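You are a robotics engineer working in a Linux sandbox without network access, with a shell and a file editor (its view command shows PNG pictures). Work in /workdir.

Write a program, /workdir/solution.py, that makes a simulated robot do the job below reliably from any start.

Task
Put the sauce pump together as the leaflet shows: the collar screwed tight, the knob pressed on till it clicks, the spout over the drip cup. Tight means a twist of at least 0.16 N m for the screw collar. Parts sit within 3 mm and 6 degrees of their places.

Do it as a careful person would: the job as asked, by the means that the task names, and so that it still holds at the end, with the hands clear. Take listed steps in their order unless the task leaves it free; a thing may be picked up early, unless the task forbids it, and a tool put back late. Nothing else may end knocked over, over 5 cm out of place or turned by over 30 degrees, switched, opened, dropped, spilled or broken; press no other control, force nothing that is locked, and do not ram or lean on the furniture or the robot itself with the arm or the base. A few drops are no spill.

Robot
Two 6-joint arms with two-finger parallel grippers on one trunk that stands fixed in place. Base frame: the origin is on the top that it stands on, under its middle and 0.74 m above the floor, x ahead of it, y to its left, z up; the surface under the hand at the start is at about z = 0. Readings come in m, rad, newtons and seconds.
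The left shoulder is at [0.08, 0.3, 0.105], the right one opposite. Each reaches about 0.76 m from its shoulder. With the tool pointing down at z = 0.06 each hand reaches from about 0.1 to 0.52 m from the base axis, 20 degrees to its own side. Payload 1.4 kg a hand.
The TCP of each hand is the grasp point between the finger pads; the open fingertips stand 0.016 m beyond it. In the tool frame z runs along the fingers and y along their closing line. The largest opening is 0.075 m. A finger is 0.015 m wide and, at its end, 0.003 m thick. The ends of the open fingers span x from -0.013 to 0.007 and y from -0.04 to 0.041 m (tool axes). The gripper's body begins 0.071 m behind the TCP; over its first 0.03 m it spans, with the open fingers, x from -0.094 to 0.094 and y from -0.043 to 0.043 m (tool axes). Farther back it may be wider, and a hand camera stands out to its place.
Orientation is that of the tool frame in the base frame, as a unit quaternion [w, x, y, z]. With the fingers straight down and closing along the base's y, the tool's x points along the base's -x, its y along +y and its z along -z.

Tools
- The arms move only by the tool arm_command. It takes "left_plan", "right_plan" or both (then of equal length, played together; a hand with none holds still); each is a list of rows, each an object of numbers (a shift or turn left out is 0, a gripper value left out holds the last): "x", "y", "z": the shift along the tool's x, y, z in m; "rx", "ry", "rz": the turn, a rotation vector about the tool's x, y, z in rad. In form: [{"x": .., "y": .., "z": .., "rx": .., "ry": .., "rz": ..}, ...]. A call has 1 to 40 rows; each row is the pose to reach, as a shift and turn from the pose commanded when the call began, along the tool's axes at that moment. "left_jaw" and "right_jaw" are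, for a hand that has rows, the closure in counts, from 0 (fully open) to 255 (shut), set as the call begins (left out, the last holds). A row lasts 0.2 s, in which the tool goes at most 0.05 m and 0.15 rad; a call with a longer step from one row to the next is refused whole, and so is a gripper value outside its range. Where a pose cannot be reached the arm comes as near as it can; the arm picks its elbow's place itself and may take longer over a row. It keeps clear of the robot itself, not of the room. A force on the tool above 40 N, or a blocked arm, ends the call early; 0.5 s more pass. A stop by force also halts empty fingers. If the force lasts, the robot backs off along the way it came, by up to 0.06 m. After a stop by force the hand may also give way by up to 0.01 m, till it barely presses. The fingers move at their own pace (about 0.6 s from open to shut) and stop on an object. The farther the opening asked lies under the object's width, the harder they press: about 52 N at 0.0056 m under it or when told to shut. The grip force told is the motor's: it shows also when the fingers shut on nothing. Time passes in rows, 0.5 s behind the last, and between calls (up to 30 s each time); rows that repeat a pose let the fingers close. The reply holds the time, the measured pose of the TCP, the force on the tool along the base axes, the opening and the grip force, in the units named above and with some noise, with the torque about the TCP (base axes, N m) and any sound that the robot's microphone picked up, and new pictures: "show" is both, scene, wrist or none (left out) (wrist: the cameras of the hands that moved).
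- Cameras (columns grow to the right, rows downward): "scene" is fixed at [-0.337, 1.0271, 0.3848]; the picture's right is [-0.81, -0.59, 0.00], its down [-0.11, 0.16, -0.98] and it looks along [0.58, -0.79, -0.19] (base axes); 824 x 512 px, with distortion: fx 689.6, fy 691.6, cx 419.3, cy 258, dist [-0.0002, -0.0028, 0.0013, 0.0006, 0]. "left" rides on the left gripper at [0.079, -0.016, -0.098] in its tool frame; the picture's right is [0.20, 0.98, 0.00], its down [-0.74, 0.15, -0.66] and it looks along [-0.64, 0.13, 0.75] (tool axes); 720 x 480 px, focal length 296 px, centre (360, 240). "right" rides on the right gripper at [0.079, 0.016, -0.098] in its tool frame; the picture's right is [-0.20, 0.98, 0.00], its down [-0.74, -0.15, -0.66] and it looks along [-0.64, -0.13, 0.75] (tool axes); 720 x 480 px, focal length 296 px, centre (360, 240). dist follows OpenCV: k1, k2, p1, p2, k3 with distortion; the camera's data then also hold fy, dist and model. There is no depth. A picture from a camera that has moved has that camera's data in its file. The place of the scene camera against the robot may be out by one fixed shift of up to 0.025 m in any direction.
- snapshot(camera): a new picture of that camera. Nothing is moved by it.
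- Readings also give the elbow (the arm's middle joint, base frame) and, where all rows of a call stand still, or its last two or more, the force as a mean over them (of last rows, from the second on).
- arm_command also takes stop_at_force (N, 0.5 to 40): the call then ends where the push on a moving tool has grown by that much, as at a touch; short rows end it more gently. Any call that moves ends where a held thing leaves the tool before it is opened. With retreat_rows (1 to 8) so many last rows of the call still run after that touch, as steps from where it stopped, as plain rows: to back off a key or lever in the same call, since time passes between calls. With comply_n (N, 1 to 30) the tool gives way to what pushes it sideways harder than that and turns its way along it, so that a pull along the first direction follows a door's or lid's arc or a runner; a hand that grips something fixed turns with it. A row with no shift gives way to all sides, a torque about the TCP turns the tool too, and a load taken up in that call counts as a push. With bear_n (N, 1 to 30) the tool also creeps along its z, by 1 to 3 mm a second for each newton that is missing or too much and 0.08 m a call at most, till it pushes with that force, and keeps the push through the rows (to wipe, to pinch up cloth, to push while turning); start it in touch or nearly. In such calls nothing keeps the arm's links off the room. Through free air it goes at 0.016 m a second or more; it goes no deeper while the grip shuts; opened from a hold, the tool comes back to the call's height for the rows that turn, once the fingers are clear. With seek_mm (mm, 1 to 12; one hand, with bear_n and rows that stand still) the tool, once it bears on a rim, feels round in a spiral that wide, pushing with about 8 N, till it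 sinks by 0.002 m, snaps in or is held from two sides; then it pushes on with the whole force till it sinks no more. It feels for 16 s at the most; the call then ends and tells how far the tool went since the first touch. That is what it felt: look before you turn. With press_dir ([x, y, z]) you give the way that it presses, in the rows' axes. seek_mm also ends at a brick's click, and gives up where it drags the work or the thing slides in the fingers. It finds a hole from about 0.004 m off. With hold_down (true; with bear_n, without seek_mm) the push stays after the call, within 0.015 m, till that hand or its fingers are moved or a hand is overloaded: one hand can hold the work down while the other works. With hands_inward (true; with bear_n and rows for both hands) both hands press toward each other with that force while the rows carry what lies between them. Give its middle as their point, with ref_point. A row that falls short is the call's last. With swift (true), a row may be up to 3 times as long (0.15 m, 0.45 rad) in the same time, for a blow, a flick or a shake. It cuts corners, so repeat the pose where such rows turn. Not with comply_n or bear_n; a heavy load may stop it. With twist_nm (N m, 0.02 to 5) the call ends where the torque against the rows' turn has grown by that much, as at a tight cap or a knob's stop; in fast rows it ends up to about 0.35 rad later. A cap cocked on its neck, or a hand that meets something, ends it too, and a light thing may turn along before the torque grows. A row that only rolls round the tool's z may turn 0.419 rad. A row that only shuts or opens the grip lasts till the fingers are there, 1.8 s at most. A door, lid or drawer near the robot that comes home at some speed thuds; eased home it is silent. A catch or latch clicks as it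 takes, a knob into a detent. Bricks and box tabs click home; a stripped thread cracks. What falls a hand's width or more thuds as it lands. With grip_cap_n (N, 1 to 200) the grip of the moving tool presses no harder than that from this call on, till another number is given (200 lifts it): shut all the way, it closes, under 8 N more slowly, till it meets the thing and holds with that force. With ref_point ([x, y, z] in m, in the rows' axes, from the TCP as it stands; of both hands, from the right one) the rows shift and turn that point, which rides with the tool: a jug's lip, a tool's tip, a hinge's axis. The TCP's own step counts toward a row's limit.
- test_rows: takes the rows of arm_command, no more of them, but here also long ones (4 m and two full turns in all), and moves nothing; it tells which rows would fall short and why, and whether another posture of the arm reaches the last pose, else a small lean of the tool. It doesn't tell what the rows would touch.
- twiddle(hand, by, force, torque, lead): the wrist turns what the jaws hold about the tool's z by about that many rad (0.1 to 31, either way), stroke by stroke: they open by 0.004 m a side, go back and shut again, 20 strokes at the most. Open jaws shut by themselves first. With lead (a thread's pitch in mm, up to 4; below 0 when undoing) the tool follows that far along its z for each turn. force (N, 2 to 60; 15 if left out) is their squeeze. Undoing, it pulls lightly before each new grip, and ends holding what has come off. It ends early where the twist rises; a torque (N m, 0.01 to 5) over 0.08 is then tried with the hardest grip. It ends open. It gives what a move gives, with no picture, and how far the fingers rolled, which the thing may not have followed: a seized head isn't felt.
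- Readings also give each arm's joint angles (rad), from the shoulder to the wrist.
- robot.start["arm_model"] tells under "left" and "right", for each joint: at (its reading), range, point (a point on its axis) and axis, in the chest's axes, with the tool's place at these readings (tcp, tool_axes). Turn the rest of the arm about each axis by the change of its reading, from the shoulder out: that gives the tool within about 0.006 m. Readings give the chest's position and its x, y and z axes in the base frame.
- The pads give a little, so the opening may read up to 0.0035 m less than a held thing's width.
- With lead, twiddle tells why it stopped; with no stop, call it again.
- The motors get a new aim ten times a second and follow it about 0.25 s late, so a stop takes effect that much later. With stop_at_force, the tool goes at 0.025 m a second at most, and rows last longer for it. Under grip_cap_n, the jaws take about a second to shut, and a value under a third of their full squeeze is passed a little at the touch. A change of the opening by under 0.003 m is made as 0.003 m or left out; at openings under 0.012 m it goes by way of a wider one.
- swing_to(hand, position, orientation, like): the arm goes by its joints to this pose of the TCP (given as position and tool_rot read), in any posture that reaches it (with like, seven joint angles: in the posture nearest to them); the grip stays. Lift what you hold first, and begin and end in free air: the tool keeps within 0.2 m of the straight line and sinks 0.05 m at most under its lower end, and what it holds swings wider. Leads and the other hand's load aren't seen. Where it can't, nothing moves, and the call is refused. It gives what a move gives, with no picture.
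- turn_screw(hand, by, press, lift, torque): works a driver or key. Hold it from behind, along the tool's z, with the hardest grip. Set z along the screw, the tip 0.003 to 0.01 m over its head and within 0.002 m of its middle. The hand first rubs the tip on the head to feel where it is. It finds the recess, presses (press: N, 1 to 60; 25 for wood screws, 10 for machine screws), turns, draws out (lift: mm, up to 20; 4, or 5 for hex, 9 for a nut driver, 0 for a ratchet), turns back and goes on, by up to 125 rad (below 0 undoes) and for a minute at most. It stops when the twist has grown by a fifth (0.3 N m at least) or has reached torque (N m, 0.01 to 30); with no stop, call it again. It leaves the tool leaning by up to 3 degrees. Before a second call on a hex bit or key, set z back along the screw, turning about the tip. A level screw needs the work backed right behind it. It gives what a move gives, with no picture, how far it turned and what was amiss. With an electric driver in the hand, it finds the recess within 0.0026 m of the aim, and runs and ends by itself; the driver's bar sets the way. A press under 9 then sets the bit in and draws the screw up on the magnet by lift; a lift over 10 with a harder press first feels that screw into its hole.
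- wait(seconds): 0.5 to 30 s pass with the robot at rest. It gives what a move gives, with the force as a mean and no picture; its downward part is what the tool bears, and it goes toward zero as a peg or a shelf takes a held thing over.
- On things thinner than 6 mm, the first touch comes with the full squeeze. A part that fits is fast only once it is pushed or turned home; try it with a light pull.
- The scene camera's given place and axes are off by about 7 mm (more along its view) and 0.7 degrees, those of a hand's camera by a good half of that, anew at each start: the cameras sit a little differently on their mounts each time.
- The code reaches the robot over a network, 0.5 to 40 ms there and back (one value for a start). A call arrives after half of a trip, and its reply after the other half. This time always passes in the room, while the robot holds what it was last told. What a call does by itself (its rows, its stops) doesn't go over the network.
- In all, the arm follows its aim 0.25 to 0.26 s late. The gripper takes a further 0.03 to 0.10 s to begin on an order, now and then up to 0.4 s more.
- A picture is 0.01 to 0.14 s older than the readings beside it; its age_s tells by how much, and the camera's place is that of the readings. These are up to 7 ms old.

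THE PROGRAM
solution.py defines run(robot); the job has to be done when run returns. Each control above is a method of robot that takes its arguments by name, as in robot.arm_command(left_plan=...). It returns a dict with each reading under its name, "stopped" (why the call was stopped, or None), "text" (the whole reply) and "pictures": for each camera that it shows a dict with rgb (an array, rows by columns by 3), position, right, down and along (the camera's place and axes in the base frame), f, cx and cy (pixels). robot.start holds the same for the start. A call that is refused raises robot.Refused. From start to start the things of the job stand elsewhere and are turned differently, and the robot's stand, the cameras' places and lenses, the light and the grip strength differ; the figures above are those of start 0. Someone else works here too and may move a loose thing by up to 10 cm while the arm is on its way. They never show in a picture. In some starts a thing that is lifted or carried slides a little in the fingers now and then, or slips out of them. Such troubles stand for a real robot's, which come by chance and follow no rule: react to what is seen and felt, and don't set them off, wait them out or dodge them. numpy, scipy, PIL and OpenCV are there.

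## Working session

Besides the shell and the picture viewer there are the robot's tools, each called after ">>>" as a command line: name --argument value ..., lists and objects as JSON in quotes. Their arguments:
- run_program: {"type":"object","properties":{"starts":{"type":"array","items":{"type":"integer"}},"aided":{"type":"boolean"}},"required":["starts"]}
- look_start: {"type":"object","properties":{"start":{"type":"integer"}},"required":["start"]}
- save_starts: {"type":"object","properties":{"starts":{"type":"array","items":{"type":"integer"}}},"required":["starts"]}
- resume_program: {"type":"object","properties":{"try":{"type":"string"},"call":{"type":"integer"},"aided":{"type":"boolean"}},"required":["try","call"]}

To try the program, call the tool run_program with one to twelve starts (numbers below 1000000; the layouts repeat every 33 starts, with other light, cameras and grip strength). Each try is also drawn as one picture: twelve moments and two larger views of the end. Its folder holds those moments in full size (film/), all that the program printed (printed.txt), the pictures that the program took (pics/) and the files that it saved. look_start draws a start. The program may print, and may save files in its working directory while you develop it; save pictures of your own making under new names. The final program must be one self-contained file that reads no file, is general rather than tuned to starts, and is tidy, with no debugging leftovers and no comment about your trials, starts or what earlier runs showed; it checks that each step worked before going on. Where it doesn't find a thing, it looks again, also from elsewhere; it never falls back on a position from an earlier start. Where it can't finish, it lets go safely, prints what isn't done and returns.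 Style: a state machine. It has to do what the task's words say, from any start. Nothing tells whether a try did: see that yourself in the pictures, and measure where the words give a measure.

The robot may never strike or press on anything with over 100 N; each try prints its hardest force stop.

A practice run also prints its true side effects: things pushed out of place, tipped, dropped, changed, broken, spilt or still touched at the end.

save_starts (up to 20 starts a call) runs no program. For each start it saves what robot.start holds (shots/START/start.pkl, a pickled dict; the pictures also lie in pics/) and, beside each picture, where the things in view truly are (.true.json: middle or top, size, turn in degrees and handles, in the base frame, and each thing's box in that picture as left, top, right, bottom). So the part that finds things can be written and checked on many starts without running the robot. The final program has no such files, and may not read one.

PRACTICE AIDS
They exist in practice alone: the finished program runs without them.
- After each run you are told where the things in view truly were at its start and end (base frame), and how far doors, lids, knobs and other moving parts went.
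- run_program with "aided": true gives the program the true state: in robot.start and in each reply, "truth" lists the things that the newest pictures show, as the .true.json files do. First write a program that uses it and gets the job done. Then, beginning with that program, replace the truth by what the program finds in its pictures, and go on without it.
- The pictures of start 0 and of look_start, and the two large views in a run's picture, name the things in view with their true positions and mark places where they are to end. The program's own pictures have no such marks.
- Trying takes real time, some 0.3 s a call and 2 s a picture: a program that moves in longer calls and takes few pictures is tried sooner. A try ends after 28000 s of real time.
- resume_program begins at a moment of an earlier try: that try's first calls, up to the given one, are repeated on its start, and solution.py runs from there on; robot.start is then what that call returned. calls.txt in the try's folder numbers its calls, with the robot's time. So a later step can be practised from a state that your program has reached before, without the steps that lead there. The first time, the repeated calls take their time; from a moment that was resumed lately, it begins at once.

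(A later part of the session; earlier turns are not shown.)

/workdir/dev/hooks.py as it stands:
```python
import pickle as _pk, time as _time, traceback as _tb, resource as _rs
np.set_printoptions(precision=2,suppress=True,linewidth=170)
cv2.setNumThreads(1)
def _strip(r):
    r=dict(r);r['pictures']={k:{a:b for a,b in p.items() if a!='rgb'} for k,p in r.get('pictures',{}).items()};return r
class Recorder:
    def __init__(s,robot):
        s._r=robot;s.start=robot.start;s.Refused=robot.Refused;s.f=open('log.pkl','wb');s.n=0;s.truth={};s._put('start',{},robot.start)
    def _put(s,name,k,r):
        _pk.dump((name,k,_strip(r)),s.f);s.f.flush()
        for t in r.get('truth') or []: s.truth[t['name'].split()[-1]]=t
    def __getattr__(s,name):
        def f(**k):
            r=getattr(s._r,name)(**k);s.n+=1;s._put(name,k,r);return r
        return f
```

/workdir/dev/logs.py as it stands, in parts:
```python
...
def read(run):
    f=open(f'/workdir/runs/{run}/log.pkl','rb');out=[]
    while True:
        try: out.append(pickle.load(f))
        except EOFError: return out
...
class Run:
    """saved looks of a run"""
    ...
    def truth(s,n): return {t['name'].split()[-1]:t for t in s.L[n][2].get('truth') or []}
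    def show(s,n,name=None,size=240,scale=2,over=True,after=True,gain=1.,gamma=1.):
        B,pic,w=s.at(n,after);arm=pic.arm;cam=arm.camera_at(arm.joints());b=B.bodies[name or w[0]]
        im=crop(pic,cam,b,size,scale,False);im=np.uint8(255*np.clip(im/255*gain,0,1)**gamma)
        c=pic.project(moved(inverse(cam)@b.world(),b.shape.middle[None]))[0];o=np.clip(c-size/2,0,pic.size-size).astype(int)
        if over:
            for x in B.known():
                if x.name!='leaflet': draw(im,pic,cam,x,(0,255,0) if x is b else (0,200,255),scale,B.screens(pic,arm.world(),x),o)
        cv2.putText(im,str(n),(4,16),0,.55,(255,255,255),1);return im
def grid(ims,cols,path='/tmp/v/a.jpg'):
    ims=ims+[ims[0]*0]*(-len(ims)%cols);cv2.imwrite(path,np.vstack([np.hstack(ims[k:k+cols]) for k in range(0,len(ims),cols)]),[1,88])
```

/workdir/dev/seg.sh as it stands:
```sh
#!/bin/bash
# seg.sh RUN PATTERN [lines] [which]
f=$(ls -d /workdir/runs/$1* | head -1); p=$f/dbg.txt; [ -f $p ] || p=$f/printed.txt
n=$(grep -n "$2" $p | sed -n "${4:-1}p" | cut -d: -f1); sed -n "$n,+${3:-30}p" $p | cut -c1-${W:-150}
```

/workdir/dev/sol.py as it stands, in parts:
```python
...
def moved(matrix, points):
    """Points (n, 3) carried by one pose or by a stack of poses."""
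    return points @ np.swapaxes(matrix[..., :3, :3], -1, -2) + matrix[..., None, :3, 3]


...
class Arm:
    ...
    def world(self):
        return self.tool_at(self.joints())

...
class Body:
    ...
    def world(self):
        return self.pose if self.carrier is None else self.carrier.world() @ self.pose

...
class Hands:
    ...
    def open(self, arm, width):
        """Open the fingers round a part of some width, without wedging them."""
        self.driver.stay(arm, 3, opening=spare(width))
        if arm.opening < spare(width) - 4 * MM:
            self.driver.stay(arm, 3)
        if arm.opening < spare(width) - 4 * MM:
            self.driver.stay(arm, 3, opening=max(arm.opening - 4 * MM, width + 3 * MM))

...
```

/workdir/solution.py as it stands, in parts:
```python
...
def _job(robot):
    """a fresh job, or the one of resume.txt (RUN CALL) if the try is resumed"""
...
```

```bash
cd /workdir/dev/src; cat k_job.py
```

```text
# ---------------------------------------------------------------------------
# The job: a state machine. Each state is a method that returns the next one.
# ---------------------------------------------------------------------------

SURVEYS = [
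    [(0, 0.25, 0.27, 28, 0), (-25, 0.25, 0.27, 28, 0), (-50, 0.25, 0.27, 28, 0), (-74, 0.24, 0.27, 28, 0),
     (-80, 0.3, 0.23, 22, -105), (-72, 0.22, 0.225, 18, -80), (-50, 0.22, 0.225, 18, -55),
     (-45, 0.28, 0.23, 22, 70), (-35, 0.33, 0.25, 30, 35, 12), (-28, 0.22, 0.225, 18, -85),
     (0, 0.22, 0.225, 18, -110), (-3, 0.28, 0.23, 22, -78), (-3, 0.22, 0.225, 18, -45)],
    [(18, 0.22, 0.225, 18, -80), (40, 0.22, 0.225, 18, -80), (65, 0.22, 0.225, 18, -80), (70, 0.23, 0.27, 28, 0),
     (45, 0.23, 0.27, 28, 0), (20, 0.25, 0.27, 28, 0), (-12, 0.3, 0.25, 28, -25), (-38, 0.3, 0.25, 28, -30),
     (-62, 0.3, 0.25, 28, -25), (-85, 0.27, 0.25, 28, -50), (-65, 0.28, 0.225, 20, 50), (-20, 0.25, 0.225, 20, 95),
     (5, 0.26, 0.225, 20, 60)],
]
FEELERS = [(0, 0, 0), (0, 0, 0), (1, 0, 0), (-1, 0, 0), (0, 1, 2), (0, -1, -2), (2, 0, -2), (-2, 0, 2)]
STEEPEST = {"collar": 25 * DEG, "knob": 60 * DEG}
TIGHT = 0.26
MOST_TURNS = 6
TRIES = 8


class Job:
    def __init__(self, robot):
        self.hands = Hands(robot)
        self.belief, self.driver, self.room = self.hands.belief, self.hands.driver, self.hands.room
        self.bodies, self.planner = self.belief.bodies, Planner(self.belief, self.room)
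        self.steps, self.surveys, self.pictures = list(STEPS), 0, []
        self.plan = self.goal = self.free_force = None
        self.start_step()

    step = property(lambda self: self.steps[0])
    part = property(lambda self: self.bodies[self.step.name])
    arm = property(lambda self: self.plan.arm)

    def start_step(self):
        self.tries, self.failed_plans, self.failed_goals = 0, [], []
        self.placed = self.fast = False
        self.twists, self.turned = [0.1], 0.0

    def run(self):
        rescues = {self.approach: self.back_away, self.grasp: self.back_away, self.lift: self.take_up,
                   self.carry: self.take_up, self.insert: self.take_up, self.take_up: self.take_up,
                   self.screw: self.release, self.regrip: self.release, self.press: self.release,
                   self.release: self.release, self.check: self.back_away, self.back_away: self.back_away,
                   self.inspect: self.finish, self.give_up: self.finish, self.finish: None}
        state = self.begin
        while state is not None:
            print(f"{self.driver.reply['clock']:.0f} #{self.driver.robot.n} {state.__name__}")  # dbg
            try:
                state = state()
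            except (Trouble, np.linalg.LinAlgError) as trouble:
                print(f"Trouble in '{state.__name__}'" + (f" with the {self.step.name}" if self.steps else ""), trouble, sep=": ")
                self.tries += 1
                state = self.give_up if self.tries == TRIES else rescues.get(state, self.survey)
                if self.tries > TRIES and state is not None:
                    state = self.finish

    # Finding things

    def begin(self):
        for arm in self.belief.arms.values():
            self.hands.rise(arm)
        return self.survey

    def survey(self):
        """Look over the table, and find in the pictures what is not yet found."""
        for arm in self.belief.arms.values():
            for bearing, *entry in SURVEYS[self.surveys % len(SURVEYS)] if self.belief.held(arm) is None else ():
                q = ring_posture(arm, bearing + self.surveys // len(SURVEYS) * 7 % 22, *entry)
                if self.hands.clear(arm, q[None], arm.opening, 0.015)[0]:
                    with contextlib.suppress(NoWay):
                        self.hands.travel(arm, q)
                        self.hands.look(arm)
                        self.pictures.append(self.hands.picture)
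        if not self.surveys:
            self.belief.calibrate(self.pictures)
        self.surveys, self.pictures = self.surveys + 1, self.pictures[-40:]
        for body in self.hands.missing():
            body.pose = None
        search, base = Search(self.belief, self.pictures), self.bodies["base"]
        for body in self.bodies.values():
            if body.pose is None:
                search.find(body, *((base.world()[:2, 3], 0.55) if base.known() else (np.zeros(2), 1.0)))
        self.room.open_up()
        print("  missing", [body.name for body in self.bodies.values() if not body.known()])  # dbg
        return self.survey if self.surveys == 1 and len(self.belief.known()) < len(self.bodies) else self.resume()

    def find_again(self):
        """Look for each thing that has left its place, first round that place."""
        places = {body: middle_of(body) * [1, 1, 0] for body in self.hands.missing()}
        for body in places:
            body.pose = None
        for body, place in places.items():
            self.pictures = [self.hands.picture for _ in self.hands.look_round(place + 0.02 * EZ, 0.12, 6)]
            if not Search(self.belief, self.pictures).find(body, place[:2], 0.16):
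                return self.survey
            print("  found", body.name, (middle_of(body) - place) / MM)  # dbg
        self.room.open_up()
        return self.resume()

    def resume(self):
        if self.hands.missing():
            return self.find_again
        if not (self.part.known() and self.bodies["base"].known()):
            raise Trouble("it is not found" if self.bodies["base"].known() else "the base is not found")
        return self.carry if isinstance(self.part.carrier, Arm) else self.choose

    # Taking a part

    def choose(self):
        """Pick the hand and the grip for the next part."""
        plans = self.planner.fastenings(self.step) if self.placed else self.planner.plans(self.step)
        self.pictures, self.failed_goals = [], []
        if not plans:
            raise Trouble("no hand can bring it in")
        self.plan = min(plans, key=lambda plan: plan.cost + sum(map(plan.like, self.failed_plans)))
        print(f"  {self.step.name} {self.arm.side} cost {self.plan.cost:.1f} tilt {np.arccos(-self.grip()[2, 2]) / DEG:.0f} relay {self.plan.relay is not None}")  # dbg
        return self.approach

    def grip(self):
        return self.part.world() @ self.plan.twin @ self.plan.grip

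    def standoff(self):
        return self.grip() @ pose(-STANDOFF * EZ)

    def approach(self):
        """Look at the part from close by, then bring the open fingers before it."""
        arm, part = self.arm, self.part
        self.hands.make_way(arm, self.standoff())
        top = moved(part.world(), np.concatenate(part.shape.hulls))[:, 2].max()
        self.hands.come_near(arm, self.standoff(), self.grip()[:3, 2], spare(self.plan.width), part, top + 0.035)
        self.hands.watch(arm, part)
        self.hands.align(arm, self.standoff, self.grip()[:3, 2], part, 1.3 * MM)
        return self.grasp

    def grasp(self):
        """Bring the fingers round the part and shut them."""
        arm, part = self.arm, self.part
        self.hands.slide(arm, self.grip(), speed=0.05)
        for _ in range(3):
            self.hands.look(arm)
            miss = step_between(arm.world(), self.grip())
            print("   at grip", miss[:3] / MM, miss[3:] / DEG, self.hands.last)  # dbg
            if np.abs(miss[:3]).max() < 1.5 * MM:
                break
            self.hands.slide(arm, self.grip())
        self.driver.stay(arm, 3, opening=0.0, grip_cap_n=self.step.squeeze)
        print(f"   opening {arm.opening / MM:.1f} of {self.plan.width / MM:.1f}", self.driver.reply[f"{arm.side}_grasp_force"])  # dbg
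        if not -5 * MM < arm.opening - self.plan.width < 2.5 * MM:
            raise Trouble("the fingers did not shut on it")
        self.belief.hand_over(part, arm)
        self.belief.centre(part, (self.plan.twin @ self.plan.grip)[:3, 3])
        if self.placed:
            self.goal = Goal(self.bodies[self.step.carrier], self.step.seat, self.plan.twin)
            return self.fastening()
        self.goal = None
        return self.lift

    def lift(self):
        self.hands.slide(self.arm, shifted(self.arm.world(), self.planner.rise(self.step, self.part.world()) * EZ), speed=0.05)
        self.hands.look(self.arm)
        print("   held", step_between(inverse(self.plan.twin @ self.plan.grip), self.part.pose) / np.repeat([MM, DEG], 3), self.hands.last)  # dbg
        return self.carry

    # Putting it in

    def tool_for(self, height):
        return self.goal.place(height) @ inverse(self.part.pose)

    def hover(self):
        return self.tool_for(self.goal.gates[0] + HOVER)

    def height(self):
        return self.part.world()[2, 3] - self.goal.home()[2, 3]

    def carry(self):
        """Bring the part over its seat or, if that does not work from this grip, over a place to put it down."""
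        arm, part = self.arm, self.part
        for put_down in (False, True):
            if put_down or len(self.failed_goals) == 2:
                self.plan.relay = self.planner.spot(arm, self.step, self.plan)
            goals = self.planner.goals(arm, self.step, self.plan)
            for self.goal in (goals[2 * len(self.failed_goals):] + goals)[:4]:
                with contextlib.suppress(NoWay):
                    self.hands.make_way(arm, self.hover())
                    self.hands.come_near(arm, self.hover(), -EZ, None, self.goal.carrier or part)
                    self.hands.watch(arm, self.goal.carrier or part)
                    return self.insert
        self.goal = None
        raise Trouble("no way to its place")

    def lower(self, height, speed, straight=False, **options):
        """Move the part to some height. Tells how hard it then bears on something."""
        arm = self.arm
        tool = shifted(arm.world(), (height - self.height()) * EZ) if straight else self.tool_for(height)
        try:
            self.hands.slide(arm, tool, NO_WRENCH, speed, **options)
        except Stopped as stop:
            print("   ", stop)  # dbg
            return np.inf
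        place, home = self.part.world(), self.goal.place(self.height())  # dbg
        print(f"   to {height / MM:.1f}: {self.height() / MM:.1f}", (place - home)[:2, 3] / MM, turn_vector(place[:3, :3] @ home[:3, :3].T) / DEG, f"{self.driver.force(arm)[2] - self.free_force:.1f} N")  # dbg
        return self.driver.force(arm)[2] - self.free_force

    def pass_gate(self, gate):
        """Bring the part slowly through a narrow opening. Where it bears, lift it and try a little aside."""
        arm, goal = self.arm, self.goal
        sight = about(EZ, np.arctan2(*(self.part.world() - arm.camera_at(arm.joints()))[1::-1, 3]))
        for along, across, askew in FEELERS:
            if along or across:
                goal.aside, goal.askew = sight @ [along, across, 0] * 0.9 * MM, askew * DEG
            if gate == goal.gates[0]:
                self.hands.align(arm, self.hover, -EZ, self.part, 0.6 * MM)
                self.free_force = self.driver.force(arm)[2]
            else:
                self.lower(gate + 6 * MM, 0.015, stop_at_force=12)
                self.hands.look(arm)
                self.lower(gate + 4 * MM, 0.008)
            self.lower(gate + 1.5 * MM, 0.005, straight=True)
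            if self.lower(max(gate - 2.5 * MM, goal.floor - MM), 0.003, straight=True) < 5 or gate < goal.floor + 2 * MM:
                self.hands.look(arm)
                print(f"   seen {self.height() / MM:.1f}", self.hands.last)  # dbg
                return
            self.lower(gate + 9 * MM, 0.02, straight=True)
            self.jolted()
        raise Trouble("it does not go in")

    def insert(self):
        """Lower the part through its gates until it bears or may be let go."""
        goal = self.goal
        for gate in goal.gates:
            self.pass_gate(gate)
        bearing = self.lower(goal.floor + 5 * MM, 0.012, stop_at_force=12) if self.height() > goal.floor + 8 * MM else 0
        for _ in range(8):
            over = self.height() - goal.floor
            if bearing > (2.5 if over < 2 * MM else 9) or (over < MM and not goal.bears):
                break
            bearing = self.lower(goal.floor + max(over - 2.5 * MM, -6 * MM * goal.bears), 0.005)
        self.hands.look(self.arm)
        print(f"   down {self.height() / MM:.1f}", self.hands.last)  # dbg
        if self.height() > goal.floor + 3.5 * MM:
            raise Trouble("it sticks on the way down")
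        self.placed = self.plan.relay is None and self.step.rest > 0
        upright_enough = self.arm.world()[2, 2] < -np.cos(STEEPEST[self.step.name]) if self.placed else False
        return self.fastening() if self.placed and upright_enough else self.release

    def fastening(self):
        return self.screw if self.step.name == "collar" else self.press

    def bear(self, tool, force, speed):
        """Go to a tool pose at whatever height the part allows, and push the part down with some force."""
        arm = self.arm
        self.hands.slide(arm, shifted(tool, (arm.world() - tool)[2, 3] * EZ), push(-force * EZ, self.part.world()[:3, 3]), speed)

    def screw(self):
        """One stroke clockwise, in short turns after each of which the twist is read."""
        arm, part = self.arm, self.part
        end, other_end = self.planner.sweep(arm, part, spare(self.plan.width))
        start, axis, angle, wound = arm.world(), part.world(), 0.0, 0.0
        while not self.fast and angle > end:
            idle = min(np.percentile(self.twists, 30), 0.2)
            short = min(3 * DEG if self.twists[-1] > idle + 0.07 else 10 * DEG, angle - end)
            angle, self.turned = angle - short, self.turned + short
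            self.bear(spun(start, axis, angle), 5, 0.08)
            self.twists.append(self.driver.twist(arm))
            wound += short * (self.twists[-1] > idle + 0.15)
            self.fast = min(self.twists[-2:]) > idle + TIGHT or self.twists[-1] > idle + 1.4 * TIGHT or wound > 45 * DEG
        self.bear(arm.world(), 0, 0.05)
        self.hands.look(arm)
        print(f"   {self.turned / DEG:.0f} deg, z {self.height() / MM:.1f}", np.array(self.twists[-int(-angle / (7 * DEG)) - 4:]), self.hands.last)  # dbg
        if self.fast and self.height() > 3.5 * MM:
            self.fast = False
            for angle in np.arange(angle, other_end, 20 * DEG):
                self.bear(spun(start, axis, angle), 3, 0.08)
            raise Trouble("it has jammed on its thread")
        if self.turned > MOST_TURNS * 2 * np.pi:
            self.turned = 0.0
            raise Trouble("its thread does not take")
        return self.release if self.fast else self.regrip

    def regrip(self):
        """Let go of the collar and turn the hand back round it."""
        arm, part = self.arm, self.part
        self.let_go(upright(0, 0, self.height(), yaw_of(inverse(self.goal.home()) @ part.world())), 1.0)
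        back = self.planner.sweep(arm, part, arm.opening)[1]
        self.driver.follow(arm, arm.joints_for(spun(arm.world(), part.world(), np.linspace(0, back, 12)[1:])), 0.8)
        self.plan.twin = upright(0, 0, 0, back) @ self.plan.twin
        return self.grasp

    def press(self):
        """Push the knob down ever harder until it clicks, then ease off."""
        arm, start, force, self.driver.heard = self.arm, self.arm.world(), 2, ""
        while not self.fast and force < 34:
            before = self.height()
            self.bear(start, force, 0.02)
            self.fast = "click" in self.driver.heard
            place, home = self.part.world(), self.goal.place(self.height())  # dbg
            print(f"   press {force} z {self.height() / MM:.1f}", (place - home)[:2, 3] / MM, turn_vector(place[:3, :3] @ home[:3, :3].T) / DEG, self.driver.force(arm), self.driver.heard)  # dbg
            force += 2 * (before - self.height() < 0.6 * MM)
        self.hands.look(arm)  # dbg
        for force in np.arange(force - 4, 0, -4):
            self.bear(start, force, 0.02)
            print(f"   ease {force} z {self.height() / MM:.1f}", self.driver.force(arm))  # dbg
        self.hands.slide(arm, shifted(start, -self.step.rest * self.fast * EZ), NO_WRENCH, 0.015)
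        if not self.fast:
            raise Trouble("it does not click")
        return self.release

    def jolted(self):
        """What is put together has been touched, and may have moved."""
        self.belief.loosen(self.bodies["base"], spread([0.7, 0.7, 0.02], [0.02, 0.02, 0.4]))
        for step in STEPS[:len(STEPS) - len(self.steps)]:
            self.belief.jolted(self.bodies[step.name], step.seat, step.play)

    def let_go(self, over_seat, vagueness=0.0):
        """Open the fingers; the part is then taken to be on its seat, or so far over it."""
        self.hands.slide(self.arm, self.arm.world(), NO_WRENCH)
        self.hands.open(self.arm, self.plan.width)
        self.jolted()
        self.belief.put(self.part, self.goal.carrier, self.goal.seat @ over_seat,
                        self.step.play + spread([0, 0, vagueness], 0))

    def release(self):
        if self.part.carrier is self.arm:
            loose = self.placed and not self.fast
            self.driver.heard = ""
            self.let_go(pose(self.height() * loose * EZ), 1.0 * loose)
        self.hands.back_out(self.arm)
        return self.check

    # Checking

    def off_seat(self, body, seat):
        """Whether a part is farther from its seat than its play explains."""
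        miss = np.abs(step_between(seat, body.pose))
        return (miss > np.r_[[3.5 * MM] * 3, [6 * DEG] * 2, 6 * DEG if body.kind.period else np.inf]).any()

    def check(self):
        """See that the part is where it was to go."""
        arm, part, goal = self.arm, self.part, self.goal
        if self.plan.relay is not None:
            self.hands.watch(arm, part)
            return self.choose
        seen = self.hands.look(arm, part)[part].good
        print("   seated", step_between(goal.seat, part.pose) / np.repeat([MM, DEG], 3), self.hands.last, self.driver.heard)  # dbg
        if part.name in ("ball", "spring") and not seen:
            fits = self.hands.look_down(arm, part.world()[:3, 3])
            print("   peek", self.hands.last if fits else None)  # dbg
            seen = True
        if not (seen or any(fits[part].good for fits in self.hands.look_round(middle_of(part), 0.03, 3, part))):
            self.belief.hand_over(part, None)
            part.misses, self.placed = 2, False
            raise Trouble("it is not on its seat")
        loose = self.placed and not self.fast
        if self.off_seat(part, shifted(goal.seat, loose * np.clip(self.height(), 0, self.step.rest) * EZ)):
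            self.placed = self.fast = False
            raise Trouble("it does not sit right")
        if not loose:
            print(f"The {part.name} is in place.")
            self.steps.pop(0)
            self.start_step()
        if self.steps and self.step.name == STOP: return None  # dbg
        return self.resume if self.steps else self.inspect

    def inspect(self):
        """A last look at the whole pump."""
        bodies = [self.bodies[step.name] for step in STEPS]
        for _ in self.hands.look_round(middle_of(self.bodies["lid"]), 0.08, 2, *bodies):
            print("   ", self.hands.last)  # dbg
        for step, body in zip(STEPS, bodies):
            print("   ", body.name, step_between(step.seat, body.pose) / np.repeat([MM, DEG], 3))  # dbg
            if self.off_seat(body, step.seat):
                print(f"The {body.name} no longer sits right.")
        return self.finish

    # Getting out of trouble

    def back_away(self):
        """Take the empty hand away from the part, which is then tried in another way."""
        if self.arm.opening < spare(self.plan.width) - 4 * MM:
            self.hands.open(self.arm, self.plan.width)
        self.hands.back_out(self.arm)
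        self.failed_plans.append(self.plan)
        return self.resume

    def take_up(self):
        """Lift the part out of what it was to go into; if it has left the hand, look for it."""
        arm, part = self.arm, self.part
        self.driver.stay(arm, 2)
        if arm.opening < EMPTY:
            self.belief.hand_over(part, None)
            part.misses = 2
            return self.back_away
        if self.goal is not None and np.linalg.norm((part.world() - self.goal.home())[:2, 3]) < 0.015:
            self.hands.slide(arm, shifted(arm.world(), max(self.goal.gates[0] + 2 * HOVER - self.height(), 0) * EZ))
            self.jolted()
        self.driver.pin(arm)
        if not self.hands.missing():
            self.failed_goals.append(self.goal)
        return self.resume

    def give_up(self):
        """Put down what a hand holds, on whatever is under it."""
        if self.steps and isinstance(self.part.carrier, Arm):
            arm = self.arm
            with contextlib.suppress(Stopped):
                down = moved(self.part.world(), np.concatenate(self.part.shape.hulls))[:, 2].min()
                self.hands.slide(arm, shifted(arm.world(), -down * EZ), NO_WRENCH, 0.02, stop_at_force=10)
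            self.hands.open(arm, self.plan.width)
            self.belief.hand_over(self.part, None)
            self.hands.back_out(arm)
        return self.finish

    def finish(self):
        """Say how far the job has got, and take the hands away."""
        print("Not done: " + ", ".join(step.name for step in self.steps) if self.steps else "The pump is put together.")
        for arm in self.belief.arms.values():
            self.hands.park(arm)
        return None


def run(robot):
    Job(robot).run()
```

```bash
cd /workdir/dev; cp -r src src_020; cat >> hooks.py <<'E'
import builtins as _b
_df=open('dbg.txt','w');_said=[]
def print(*a,**k):
    k.pop('file',None);_b.print(*a,**k,file=_df);_df.flush()
    t=k.get('sep',' ').join(map(str,a))
    if t.startswith(('Trouble','Not done','The pump')) or 'no longer' in t: _said.append(t.replace("Trouble in ","").replace(" with the","").replace("'",""))
E
cat > devrun.py <<'E'
STOP=None
def run(robot):
    t=_time.process_time();job=None
    try: job=_job(robot);job.run()
    except Exception: _tb.print_exc(file=_df);_df.flush();_said.append('CRASH '+_tb.format_exc()[-200:])
    _b.print(' | '.join(k for k,_ in itertools.groupby(_said))[-700:],'(cpu %.0f s, %d MB, %d calls)'%(_time.process_time()-t,_rs.getrusage(0).ru_maxrss//1024,job.driver.robot.n))
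E
W=170 ./seg.sh 020_start10 "plunger left\|plunger right" 70
```

```text
  plunger right cost 0.3 tilt 22 relay False
523 #361 approach
   align [ 0.01 -0.98 -2.35] 0.7 spo0.37/39 plu0.65/153
   align [0.16 0.38 2.55] 0.2 spo0.42/35 plu0.60/160
531 #369 grasp
   at grip [ 0.67 -0.09 -2.47] [0.2  0.13 0.02] plu0.57/178
   at grip [-0.44  0.99 -1.34] [-0.06 -0.34  0.1 ] plu0.59/179
   opening 8.7 of 10.0 37.5
537 #374 lift
   held [ 0.07  0.4   0.84  0.47 -0.01  0.02] plu0.27/114
539 #376 carry
547 #381 insert
   align [ 6.33 11.59  7.28] 3.4 plu0.19/124 bas0.26/77 jar0.66/52 lid0.43/282 bar0.23/246 cup0.16/58
   align [ 8.83 15.15  5.8 ] 3.5 plu0.19/124 bas0.33/71 jar0.74/48 lid0.47/279 bar0.21/254 cup0.17/57
   align [ 8.8  14.47  6.05] 3.5 plu0.18/122 bas0.31/75 jar0.73/51 lid0.44/271 bar0.16/254 cup0.18/54
   align [ 9.08 13.5   5.99] 3.6 plu0.17/122 bas0.27/69 jar0.69/50 lid0.47/271 bar0.16/254 cup0.14/55
   align [-2.97 -9.45  6.21] 12.8 plu0.25/147 bas0.10/89 jar0.10/53 lid0.03/297 bar0.10/171 cup-0.06/51
   align [ 0.65 -9.49 -0.96] 5.6 plu0.25/145 bas0.10/81 jar0.05/96 lid0.02/251 bar0.02/212 cup0.02/60
   align [ 3.05 -2.13 -1.82] 1.4 plu0.19/144 bas0.06/60 jar0.04/85 lid0.18/218 bar0.04/211 cup0.05/58
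   to 38.1: 39.2 [ 4.23 -0.91] [-0.82 -1.01  0.09] 1.2 N
   to 34.1: 35.9 [5.5  2.11] [-0.05 -1.4   0.02] 0.8 N
   seen 39.2 plu0.26/141 bas0.04/48 jar0.08/89 lid0.12/196 bar0.01/145 cup0.08/55
   to 8.0: 19.9 [ 7.9  11.37] [ 2.98 -2.04  0.23] -0.8 N
   to 17.4: 24.5 [6.21 7.74] [ 2.41 -1.21 -0.44] -3.2 N
   to 22.0: 26.5 [3.4 5.1] [ 1.59 -0.72 -0.35] -2.7 N
   to 24.0: 27.6 [2.22 3.67] [ 1.06 -0.5  -0.11] -4.1 N
   to 25.1: 27.9 [1.73 2.79] [ 0.82 -0.27 -0.2 ] -4.3 N
   to 25.4: 27.9 [1.36 3.02] [ 1.1  -0.35 -0.04] -2.1 N
   to 25.4: 27.3 [1.57 2.69] [ 1.02 -0.28  0.08] -0.6 N
   to 24.8: 26.5 [1.75 3.71] [ 1.15 -0.33  0.1 ] -0.6 N
   to 24.0: 26.1 [2.12 3.62] [ 1.09 -0.3   0.26] -0.7 N
   down 24.9 plu0.04/111 jar0.05/72 lid0.14/223 bar0.07/230 cup0.25/14
Trouble in 'insert' with the plunger: it sticks on the way down
601 #412 take_up
604 #414 resume
604 #414 carry
608 #417 insert
   align [-1.06 -0.9   0.03] 1.0 plu0.15/149 jar0.67/9 lid0.57/193 bar0.38/145
   align [ 0.28  0.63 -1.03] 0.4 plu0.15/154 jar0.53/12 lid0.50/197 bar0.39/149
   to 38.1: 38.4 [0.44 0.42] [-0.09  0.13 -0.39] 0.4 N
   to 34.1: 33.8 [-0.05  0.36] [-0.05  0.15 -0.26] 0.7 N
   seen 33.4 plu0.02/120 jar0.50/17 lid0.60/221 bar0.31/204
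   to 8.0: 8.2 [ 1.5  -0.88] [-0.29 -0.25 -0.16] -1.2 N
   to 5.7: 6.8 [0.58 0.63] [ 0.21 -0.23  0.14] 1.9 N
   to 4.3: 4.5 [1.13 0.62] [ 0.32 -0.28  0.03] 1.0 N
   to 3.0: 3.3 [0.72 0.13] [ 0.18 -0.19  0.09] 1.9 N
   down 3.1 plu0.02/40 jar0.66/53 lid0.56/315 bar0.17/172 cup0.84/14
629 #430 release
635 #433 check
   seated [0. 0. 0. 0. 0. 0.] jar0.63/49 lid0.65/313 bar0.39/174 plu0.15/68 cup0.80/34 
Trouble in 'check' with the plunger: it is not on its seat
645 #443 back_away
648 #444 resume
648 #444 find_again
670 #462 survey
  missing ['plunger']
Trouble in 'survey' with the plunger: it is not found
717 #517 survey
  missing ['plunger']
Trouble in 'survey' with the plunger: it is not found
795 #595 survey
  missing ['plunger']
Trouble in 'survey' with the plunger: it is not found
848 #649 survey
  missing ['plunger']
Trouble in 'survey' with the plunger: it is not found
927 #727 survey
  missing ['plunger']
Trouble in 'survey' with the plunger: it is not found
980 #781 survey
  missing ['plunger']
```

```bash
cd /workdir/dev; cat > x.py <<'E'
from logs import *
R=Run('020_start10')
ns=[n for n in sorted(R.looks) if 370<=n<=434];print(ns)
ims=[]
for n in ns[:12]:
    ims.append(R.show(n,'plunger',size=300,scale=1,after=True))
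    t=R.truth(n).get('plunger')
    if t: print(n,np.array(t['centre'])*1000,t.get('tilt'),moved(R.B.bodies['plunger'].world(),R.B.bodies['plunger'].shape.middle[None])[0]*1000)
grid(ims,4)
E
OMP_NUM_THREADS=1 python x.py; sed -n '374,400p' ../runs/020_start10/calls.txt | cut -c1-200
```

```text
[371, 373, 376, 381, 384, 386, 388, 390, 392, 395, 398, 401, 412, 417, 420, 422, 425, 430, 434]
371 [ 519. -239.   43.] 0 [ 516.53 -241.51   42.78]
373 [ 519. -239.   43.] 0 [ 516.31 -241.53   42.81]
376 [ 518. -241.   43.] 0 [ 515.93 -243.58   60.27]
381 [260.   0. 195.] 1 [259.55   0.33 212.21]
384 [287.  41. 179.] 21 [292.67  50.83 192.15]
386 [289.  43. 178.] 25 [295.08  54.41 190.63]
388 [289.  41. 178.] 25 [295.03  53.63 190.75]
390 [289.  40. 178.] 25 [295.2   52.46 190.52]
392 [289.  35. 179.] 26 [288.66  40.27 189.75]
395 [290.  33. 178.] 29 [287.53  35.84 183.44]
398 [291.  34. 177.] 33 [289.96  39.88 182.78]
401 [292.  36. 176.] 38 [288.7   38.37 179.59]
374 537.2 s arm_command
375 539.0 s arm_command
376 539.0 s snapshot
377 539.1 s test_rows
378 542.1 s arm_command
379 542.4 s test_rows
380 546.7 s arm_command
381 546.7 s snapshot
382 546.9 s test_rows
383 549.2 s arm_command
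384 549.3 s snapshot
385 551.5 s arm_command
386 551.5 s snapshot
387 553.8 s arm_command
388 553.8 s snapshot
389 556.1 s arm_command
390 556.1 s snapshot
391 558.5 s arm_command
392 558.5 s snapshot
393 558.7 s test_rows
394 561.1 s arm_command
395 561.1 s snapshot
396 561.3 s test_rows
397 563.5 s arm_command
398 563.5 s snapshot
399 565.6 s arm_command
400 568.6 s arm_command
```

View /tmp/v/a.jpg

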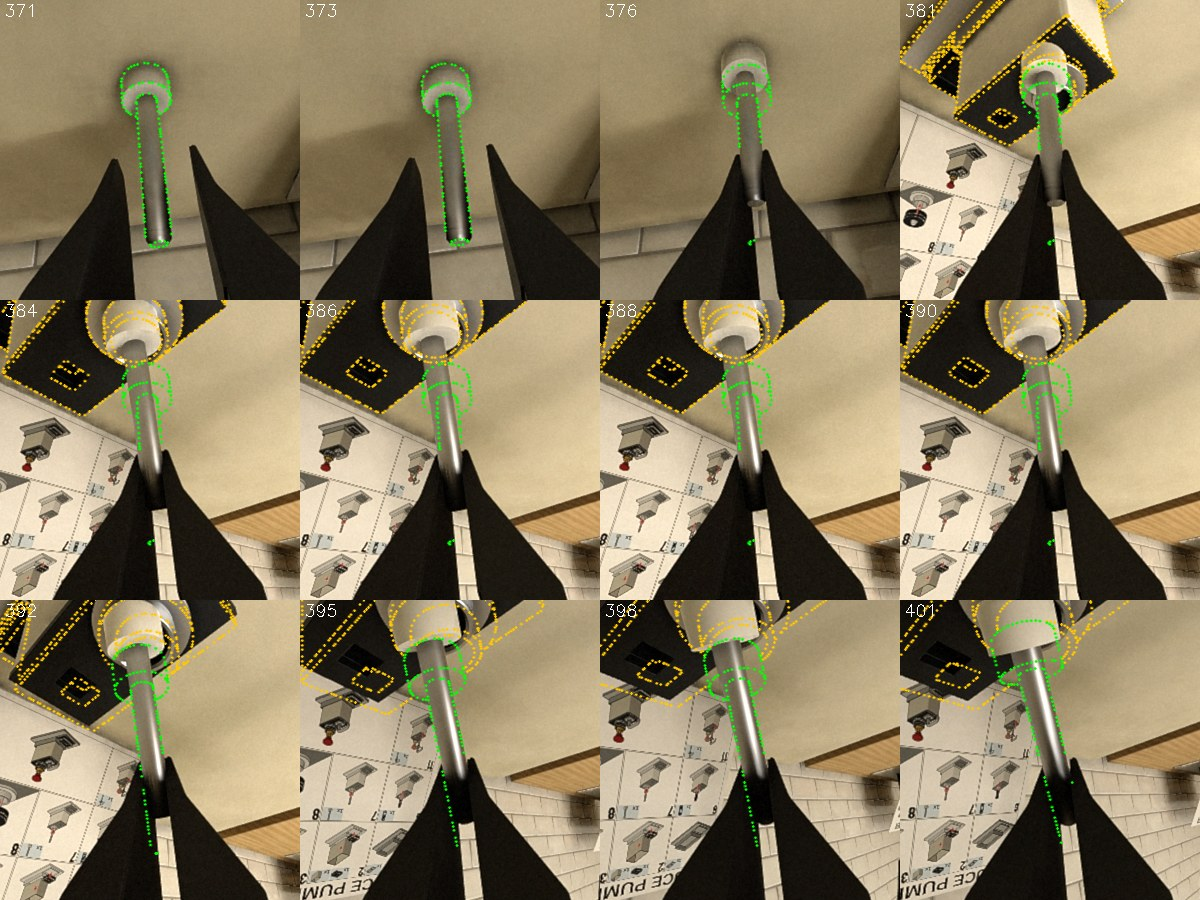

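```bash
cd /workdir/dev; cat > x.py <<'E'
from logs import *
for run,rng in (('020_start10',range(372,384)),):
    L=read(run)
    for n in rng:
        name,kw,r=L[n]
        if name=='arm_command': print(n,r['right_opening'],r['right_grasp_force'],r['right_position'],r['stopped'],r.get('heard'))
print(L[375][2]['text'][:900])
E
OMP_NUM_THREADS=1 python x.py; W=170 ./seg.sh 020_start8 "spring left\|spring right" 75
```

```text
372 0.0325 0.2 [0.5214, -0.2382, 0.0664] None None
374 0.0087 37.5 [0.5207, -0.2382, 0.0668] None None
375 0.009 38.0 [0.5205, -0.239, 0.0838] None None
378 0.009 38.0 [0.5205, -0.239, 0.0841] None None
380 0.009 38.4 [0.2572, 0.0131, 0.2396] None None
383 0.009 38.7 [0.2888, 0.0627, 0.2203] None None
clock: 539.0
left_position: [0.3563, 0.0597, 0.2085]
left_tool_rot: [0.002, -0.365, 0.901, -0.232]
left_wrist_force: [-0.9, 0.2, 0.4]
left_mean force: [-1.05, 0.74, -0.16]
left_ft_torque: [0.05, -0.02, -0.04]
left_opening: 0.0451
left_grasp_force: 0.1
left_joint angles: [0.443, 0.147, 0.0, 1.454, 1.182, 1.264, 1.269]
left_elbow: [0.113, 0.275, 0.366]
right_position: [0.5205, -0.239, 0.0838]
right_tool_rot: [0.224, -0.001, 0.975, -0.009]
right_wrist_force: [3.0, 1.0, -0.6]
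right_mean force: [2.35, 0.36, -1.04]
right_ft_torque: [0.04, -0.03, -0.01]
right_opening: 0.009
right_grasp_force: 38.0
right_joint angles: [0.148, 0.508, 0.0, 1.368, 0.819, 1.653, 0.127]
right_elbow: [0.207, -0.278, 0.3361]
right joints allow a turn about the tool's z of: [1.92, -2.269]
chest position: [0.0, 0.0, 0.1051]
chest axes: [[1.0, 0.0, 0.0], [0.0, 1.0, 0.0], [0.0, 0.0, 1.0]]
  spring right cost 0.8 tilt 23 relay False
402 #287 approach
   align [0.02 1.14 0.04] 0.1 hol0.37/77 plu0.71/170 spr0.43/129 rin0.55/77
411 #292 grasp
   at grip [-1.24 -0.05 -0.57] [-0.06  0.02  0.22] plu0.68/137 spr0.33/144 rin0.52/89
   opening 22.8 of 22.6 9.9
416 #295 lift
   held [ 1.91 -2.31  1.25 -1.25 -0.91 -0.82] spr0.38/99 plu0.73/138 rin0.59/88
418 #297 carry
Trouble in 'carry' with the spring: stopped in row 6 (right hand): the held thing left the tool; the commanded pose is now the measured one
421 #299 take_up
422 #300 back_away
427 #303 resume
427 #303 find_again
  found spring [  -9.82 -111.97   11.42]
446 #321 choose
  spring right cost 3.6 tilt 45 relay False
446 #321 approach
   align [-0.38  0.83 -0.28] 0.6 hol0.37/24 plu0.66/139 spr0.35/125 rin0.60/55
456 #326 grasp
   at grip [-0.91  0.57 -0.83] [-0.18 -0.05  0.34] spr0.31/128 rin0.57/50
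   opening 22.8 of 22.6 11.8
461 #329 lift
   held [-0.02 -0.67 -0.59  0.06 -0.14  0.27] spr0.29/98 rin0.59/63
462 #331 carry
479 #383 insert
   align [ 0.   -0.64  2.05] 0.2 spr0.14/98 bas0.54/40 jar0.76/30 lid0.79/81 bar0.40/57
   align [ 0.34 -0.19  0.32] 2.4 spr0.24/92 bas0.60/49 jar0.76/30 lid0.78/79 bar0.55/46
   align [-0.6  -0.2  -1.15] 2.7 spr0.22/93 bas0.60/33 jar0.75/26 lid0.77/69 bar0.61/48
   align [ 0.6  -0.21 -1.12] 4.5 spr0.29/96 bas0.57/29 jar0.69/23 lid0.74/61 bar0.62/49
   align [-0.93  1.09  0.85] 0.2 spr0.16/94 bas0.70/24 jar0.75/14 lid0.79/31 bar0.15/58 bal-0.06/12
   align [ 0.35 -0.36  1.79] 0.2 spr0.16/94 bas0.70/24 jar0.67/15 lid0.70/50 bar0.19/58 bal0.00/7
   to 100.5: 133.0 [-0.61  4.7 ] [7.97 3.23 0.36] 25.4 N
    stopped in row 21 (right hand): the force on the tool passed its limit at 45 N (the readings are from after the stop); the commanded pose is now the measured one
    stopped in row 8 (right hand): the force on the tool passed its limit at 49 N (the readings are from after the stop); the commanded pose is now the measured one
   align [-1.12  0.34 -9.82] 2.2 spr0.17/95 bas0.67/29 jar0.64/14 lid0.55/52 bar0.40/49
   align [ 0.89  0.56 -3.75] 3.7 spr0.21/84 bas0.68/29 jar0.65/15 lid0.69/46 bar0.31/41
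   align [-1.64  0.11  1.09] 0.2 spr0.17/88 bas0.86/12 lid0.52/33 bar0.19/54
   align [ 0.28 -0.8  -0.25] 0.2 spr0.13/88 bas0.71/17 lid0.62/36 bar0.18/58
   to 100.5: 132.7 [2.84 0.72] [ 6.66  3.06 -0.1 ] 28.9 N
    stopped in row 18 (right hand): the force on the tool passed its limit at 43 N (the readings are from after the stop); the commanded pose is now the measured one
    stopped in row 15 (right hand): the force on the tool passed its limit at 47 N (the readings are from after the stop); the commanded pose is now the measured one
   align [ 3.67 -1.58  7.36] 1.5 spr0.15/86 bas0.69/6 lid0.69/20 bar0.16/58
   align [-1.61 -1.91 -2.79] 1.2 spr0.18/88 bas0.81/22 lid0.52/43 bar0.38/42
   align [-0.54 -0.48 -0.7 ] 0.5 spr0.17/89 bas0.83/13 lid0.60/35 bar0.23/55
   to 100.5: 126.2 [ 0.89 -3.22] [ 4.16  2.8  -0.58] 29.7 N
    stopped in row 39 (right hand): the force on the tool passed its limit at 43 N (the readings are from after the stop); the commanded pose is now the measured one
    stopped in row 11 (right hand): the force on the tool passed its limit at 49 N (the readings are from after the stop); the commanded pose is now the measured one
   align [-1.35  6.01 -2.78] 7.7 spr0.17/91 bas0.86/10 lid0.74/21 bar0.27/44
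   align [ 0.01 -0.39  0.34] 0.6 spr0.13/88 bar0.22/57
    stopped in row 29 (right hand): the force on the tool passed its limit at 46 N (the readings are from after the stop); the commanded pose is now the measured one
    stopped in row 34 (right hand): the force on the tool passed its limit at 45 N (the readings are from after the stop); the commanded pose is now the measured one
    out of reach
Trouble in 'insert' with the spring: out of reach
661 #454 take_up
663 #456 resume
663 #456 carry
675 #499 insert
   align [ 0.41 -3.53 -1.46] 0.4 spr0.19/88 lid0.76/9 bar0.43/37
   align [-0.43 -0.2  -0.1 ] 0.2 spr0.09/90 lid0.79/7 bar0.22/53
    stopped in row 28 (right hand): the force on the tool passed its limit at 45 N (the readings are from after the stop); the commanded pose is now the measured one
    stopped in row 20 (right hand): the force on the tool passed its limit at 45 N (the readings are from after the stop); the commanded pose is now the measured one
    out of reach
   align [ 0.71 -1.93  0.02] 2.8 spr0.11/90 bar0.23/59
   align [-1.06 -2.1  -0.38] 0.3 spr0.14/93 lid0.70/13 bar0.46/44
   align [ 0.47  1.61 -0.55] 0.5 spr0.12/90 lid0.88/6 bar0.24/59
   align [ 0.33 -0.64 -0.66] 0.2 spr0.07/90 lid0.77/11 bar0.33/51
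    stopped in row 24 (right hand): the force on the tool passed its limit at 46 N (the readings are from after the stop); the commanded pose is now the measured one
    stopped in row 17 (right hand): the force on the tool passed its limit at 46 N (the readings are from after the stop); the commanded pose is now the measured one
    stopped in row 13 (right hand): the force on the tool passed its limit at 45 N (the readings are from after the stop); the commanded pose is now the measured one
Trouble in 'insert' with the spring: no clear way
747 #522 take_up
748 #523 resume
748 #523 carry
Trouble in 'carry' with the spring: no way to its place
748 #923 take_up
```

```bash
cd /workdir/dev; cat > x.py <<'E'
from logs import *
R=Run('020_start8')
ns=[n for n in sorted(R.looks) if 293<=n<=410];print(ns)
ims=[]
for n in [294,296]+[n for n in ns if n>=325][:10]:
    if n not in R.looks: n+=1
    ims.append(R.show(n,'spring',size=300,scale=1,after=True))
    t=R.truth(n).get('spring')
    if t: print(n,np.array(t['centre'])*1000,t.get('tilt'),moved(R.B.bodies['spring'].world(),R.B.bodies['spring'].shape.middle[None])[0]*1000,R.B.bodies['spring'].world()[:3,2])
grid(ims,4)
E
OMP_NUM_THREADS=1 python x.py
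```

```text
[294, 297, 306, 309, 312, 315, 318, 321, 324, 326, 328, 331, 383, 386, 388, 390, 392, 394, 396, 405, 407, 409]
294 [ 239. -382.   31.] 0 [ 238.15 -387.55   30.2 ] [-0.    0.01  1.  ]
297 [ 238. -382.   50.] 0 [ 238.3  -388.25   49.59] [-0.01  0.03  1.  ]
326 [ 297. -414.   12.] 90 [ 298.58 -420.84   11.7 ] [ 0.77 -0.64 -0.01]
328 [ 297. -414.   12.] 90 [ 298.37 -420.69   11.8 ] [ 0.77 -0.64 -0.01]
331 [ 298. -415.   32.] 90 [ 298.86 -420.66   32.61] [ 0.77 -0.63  0.  ]
383 [258.  29. 204.] 172 [258.17  28.58 200.61] [ 0.07  0.11 -0.99]
386 [258.  23. 179.] 179 [257.19  22.41 175.8 ] [ 0.    0.01 -1.  ]
388 [259.  24. 177.] 179 [257.79  21.55 174.1 ] [ 0.01 -0.03 -1.  ]
390 [258.  25. 176.] 178 [257.13  21.34 172.63] [ 0.02 -0.04 -1.  ]
392 [259.  26. 176.] 175 [258.76  20.48 172.71] [ 0.03 -0.07 -1.  ]
394 [256.  29. 179.] 171 [256.36  23.93 174.61] [ 0.  0. -1.]
396 [258.  28. 180.] 170 [257.54  22.65 175.54] [-0.    0.01 -1.  ]
```

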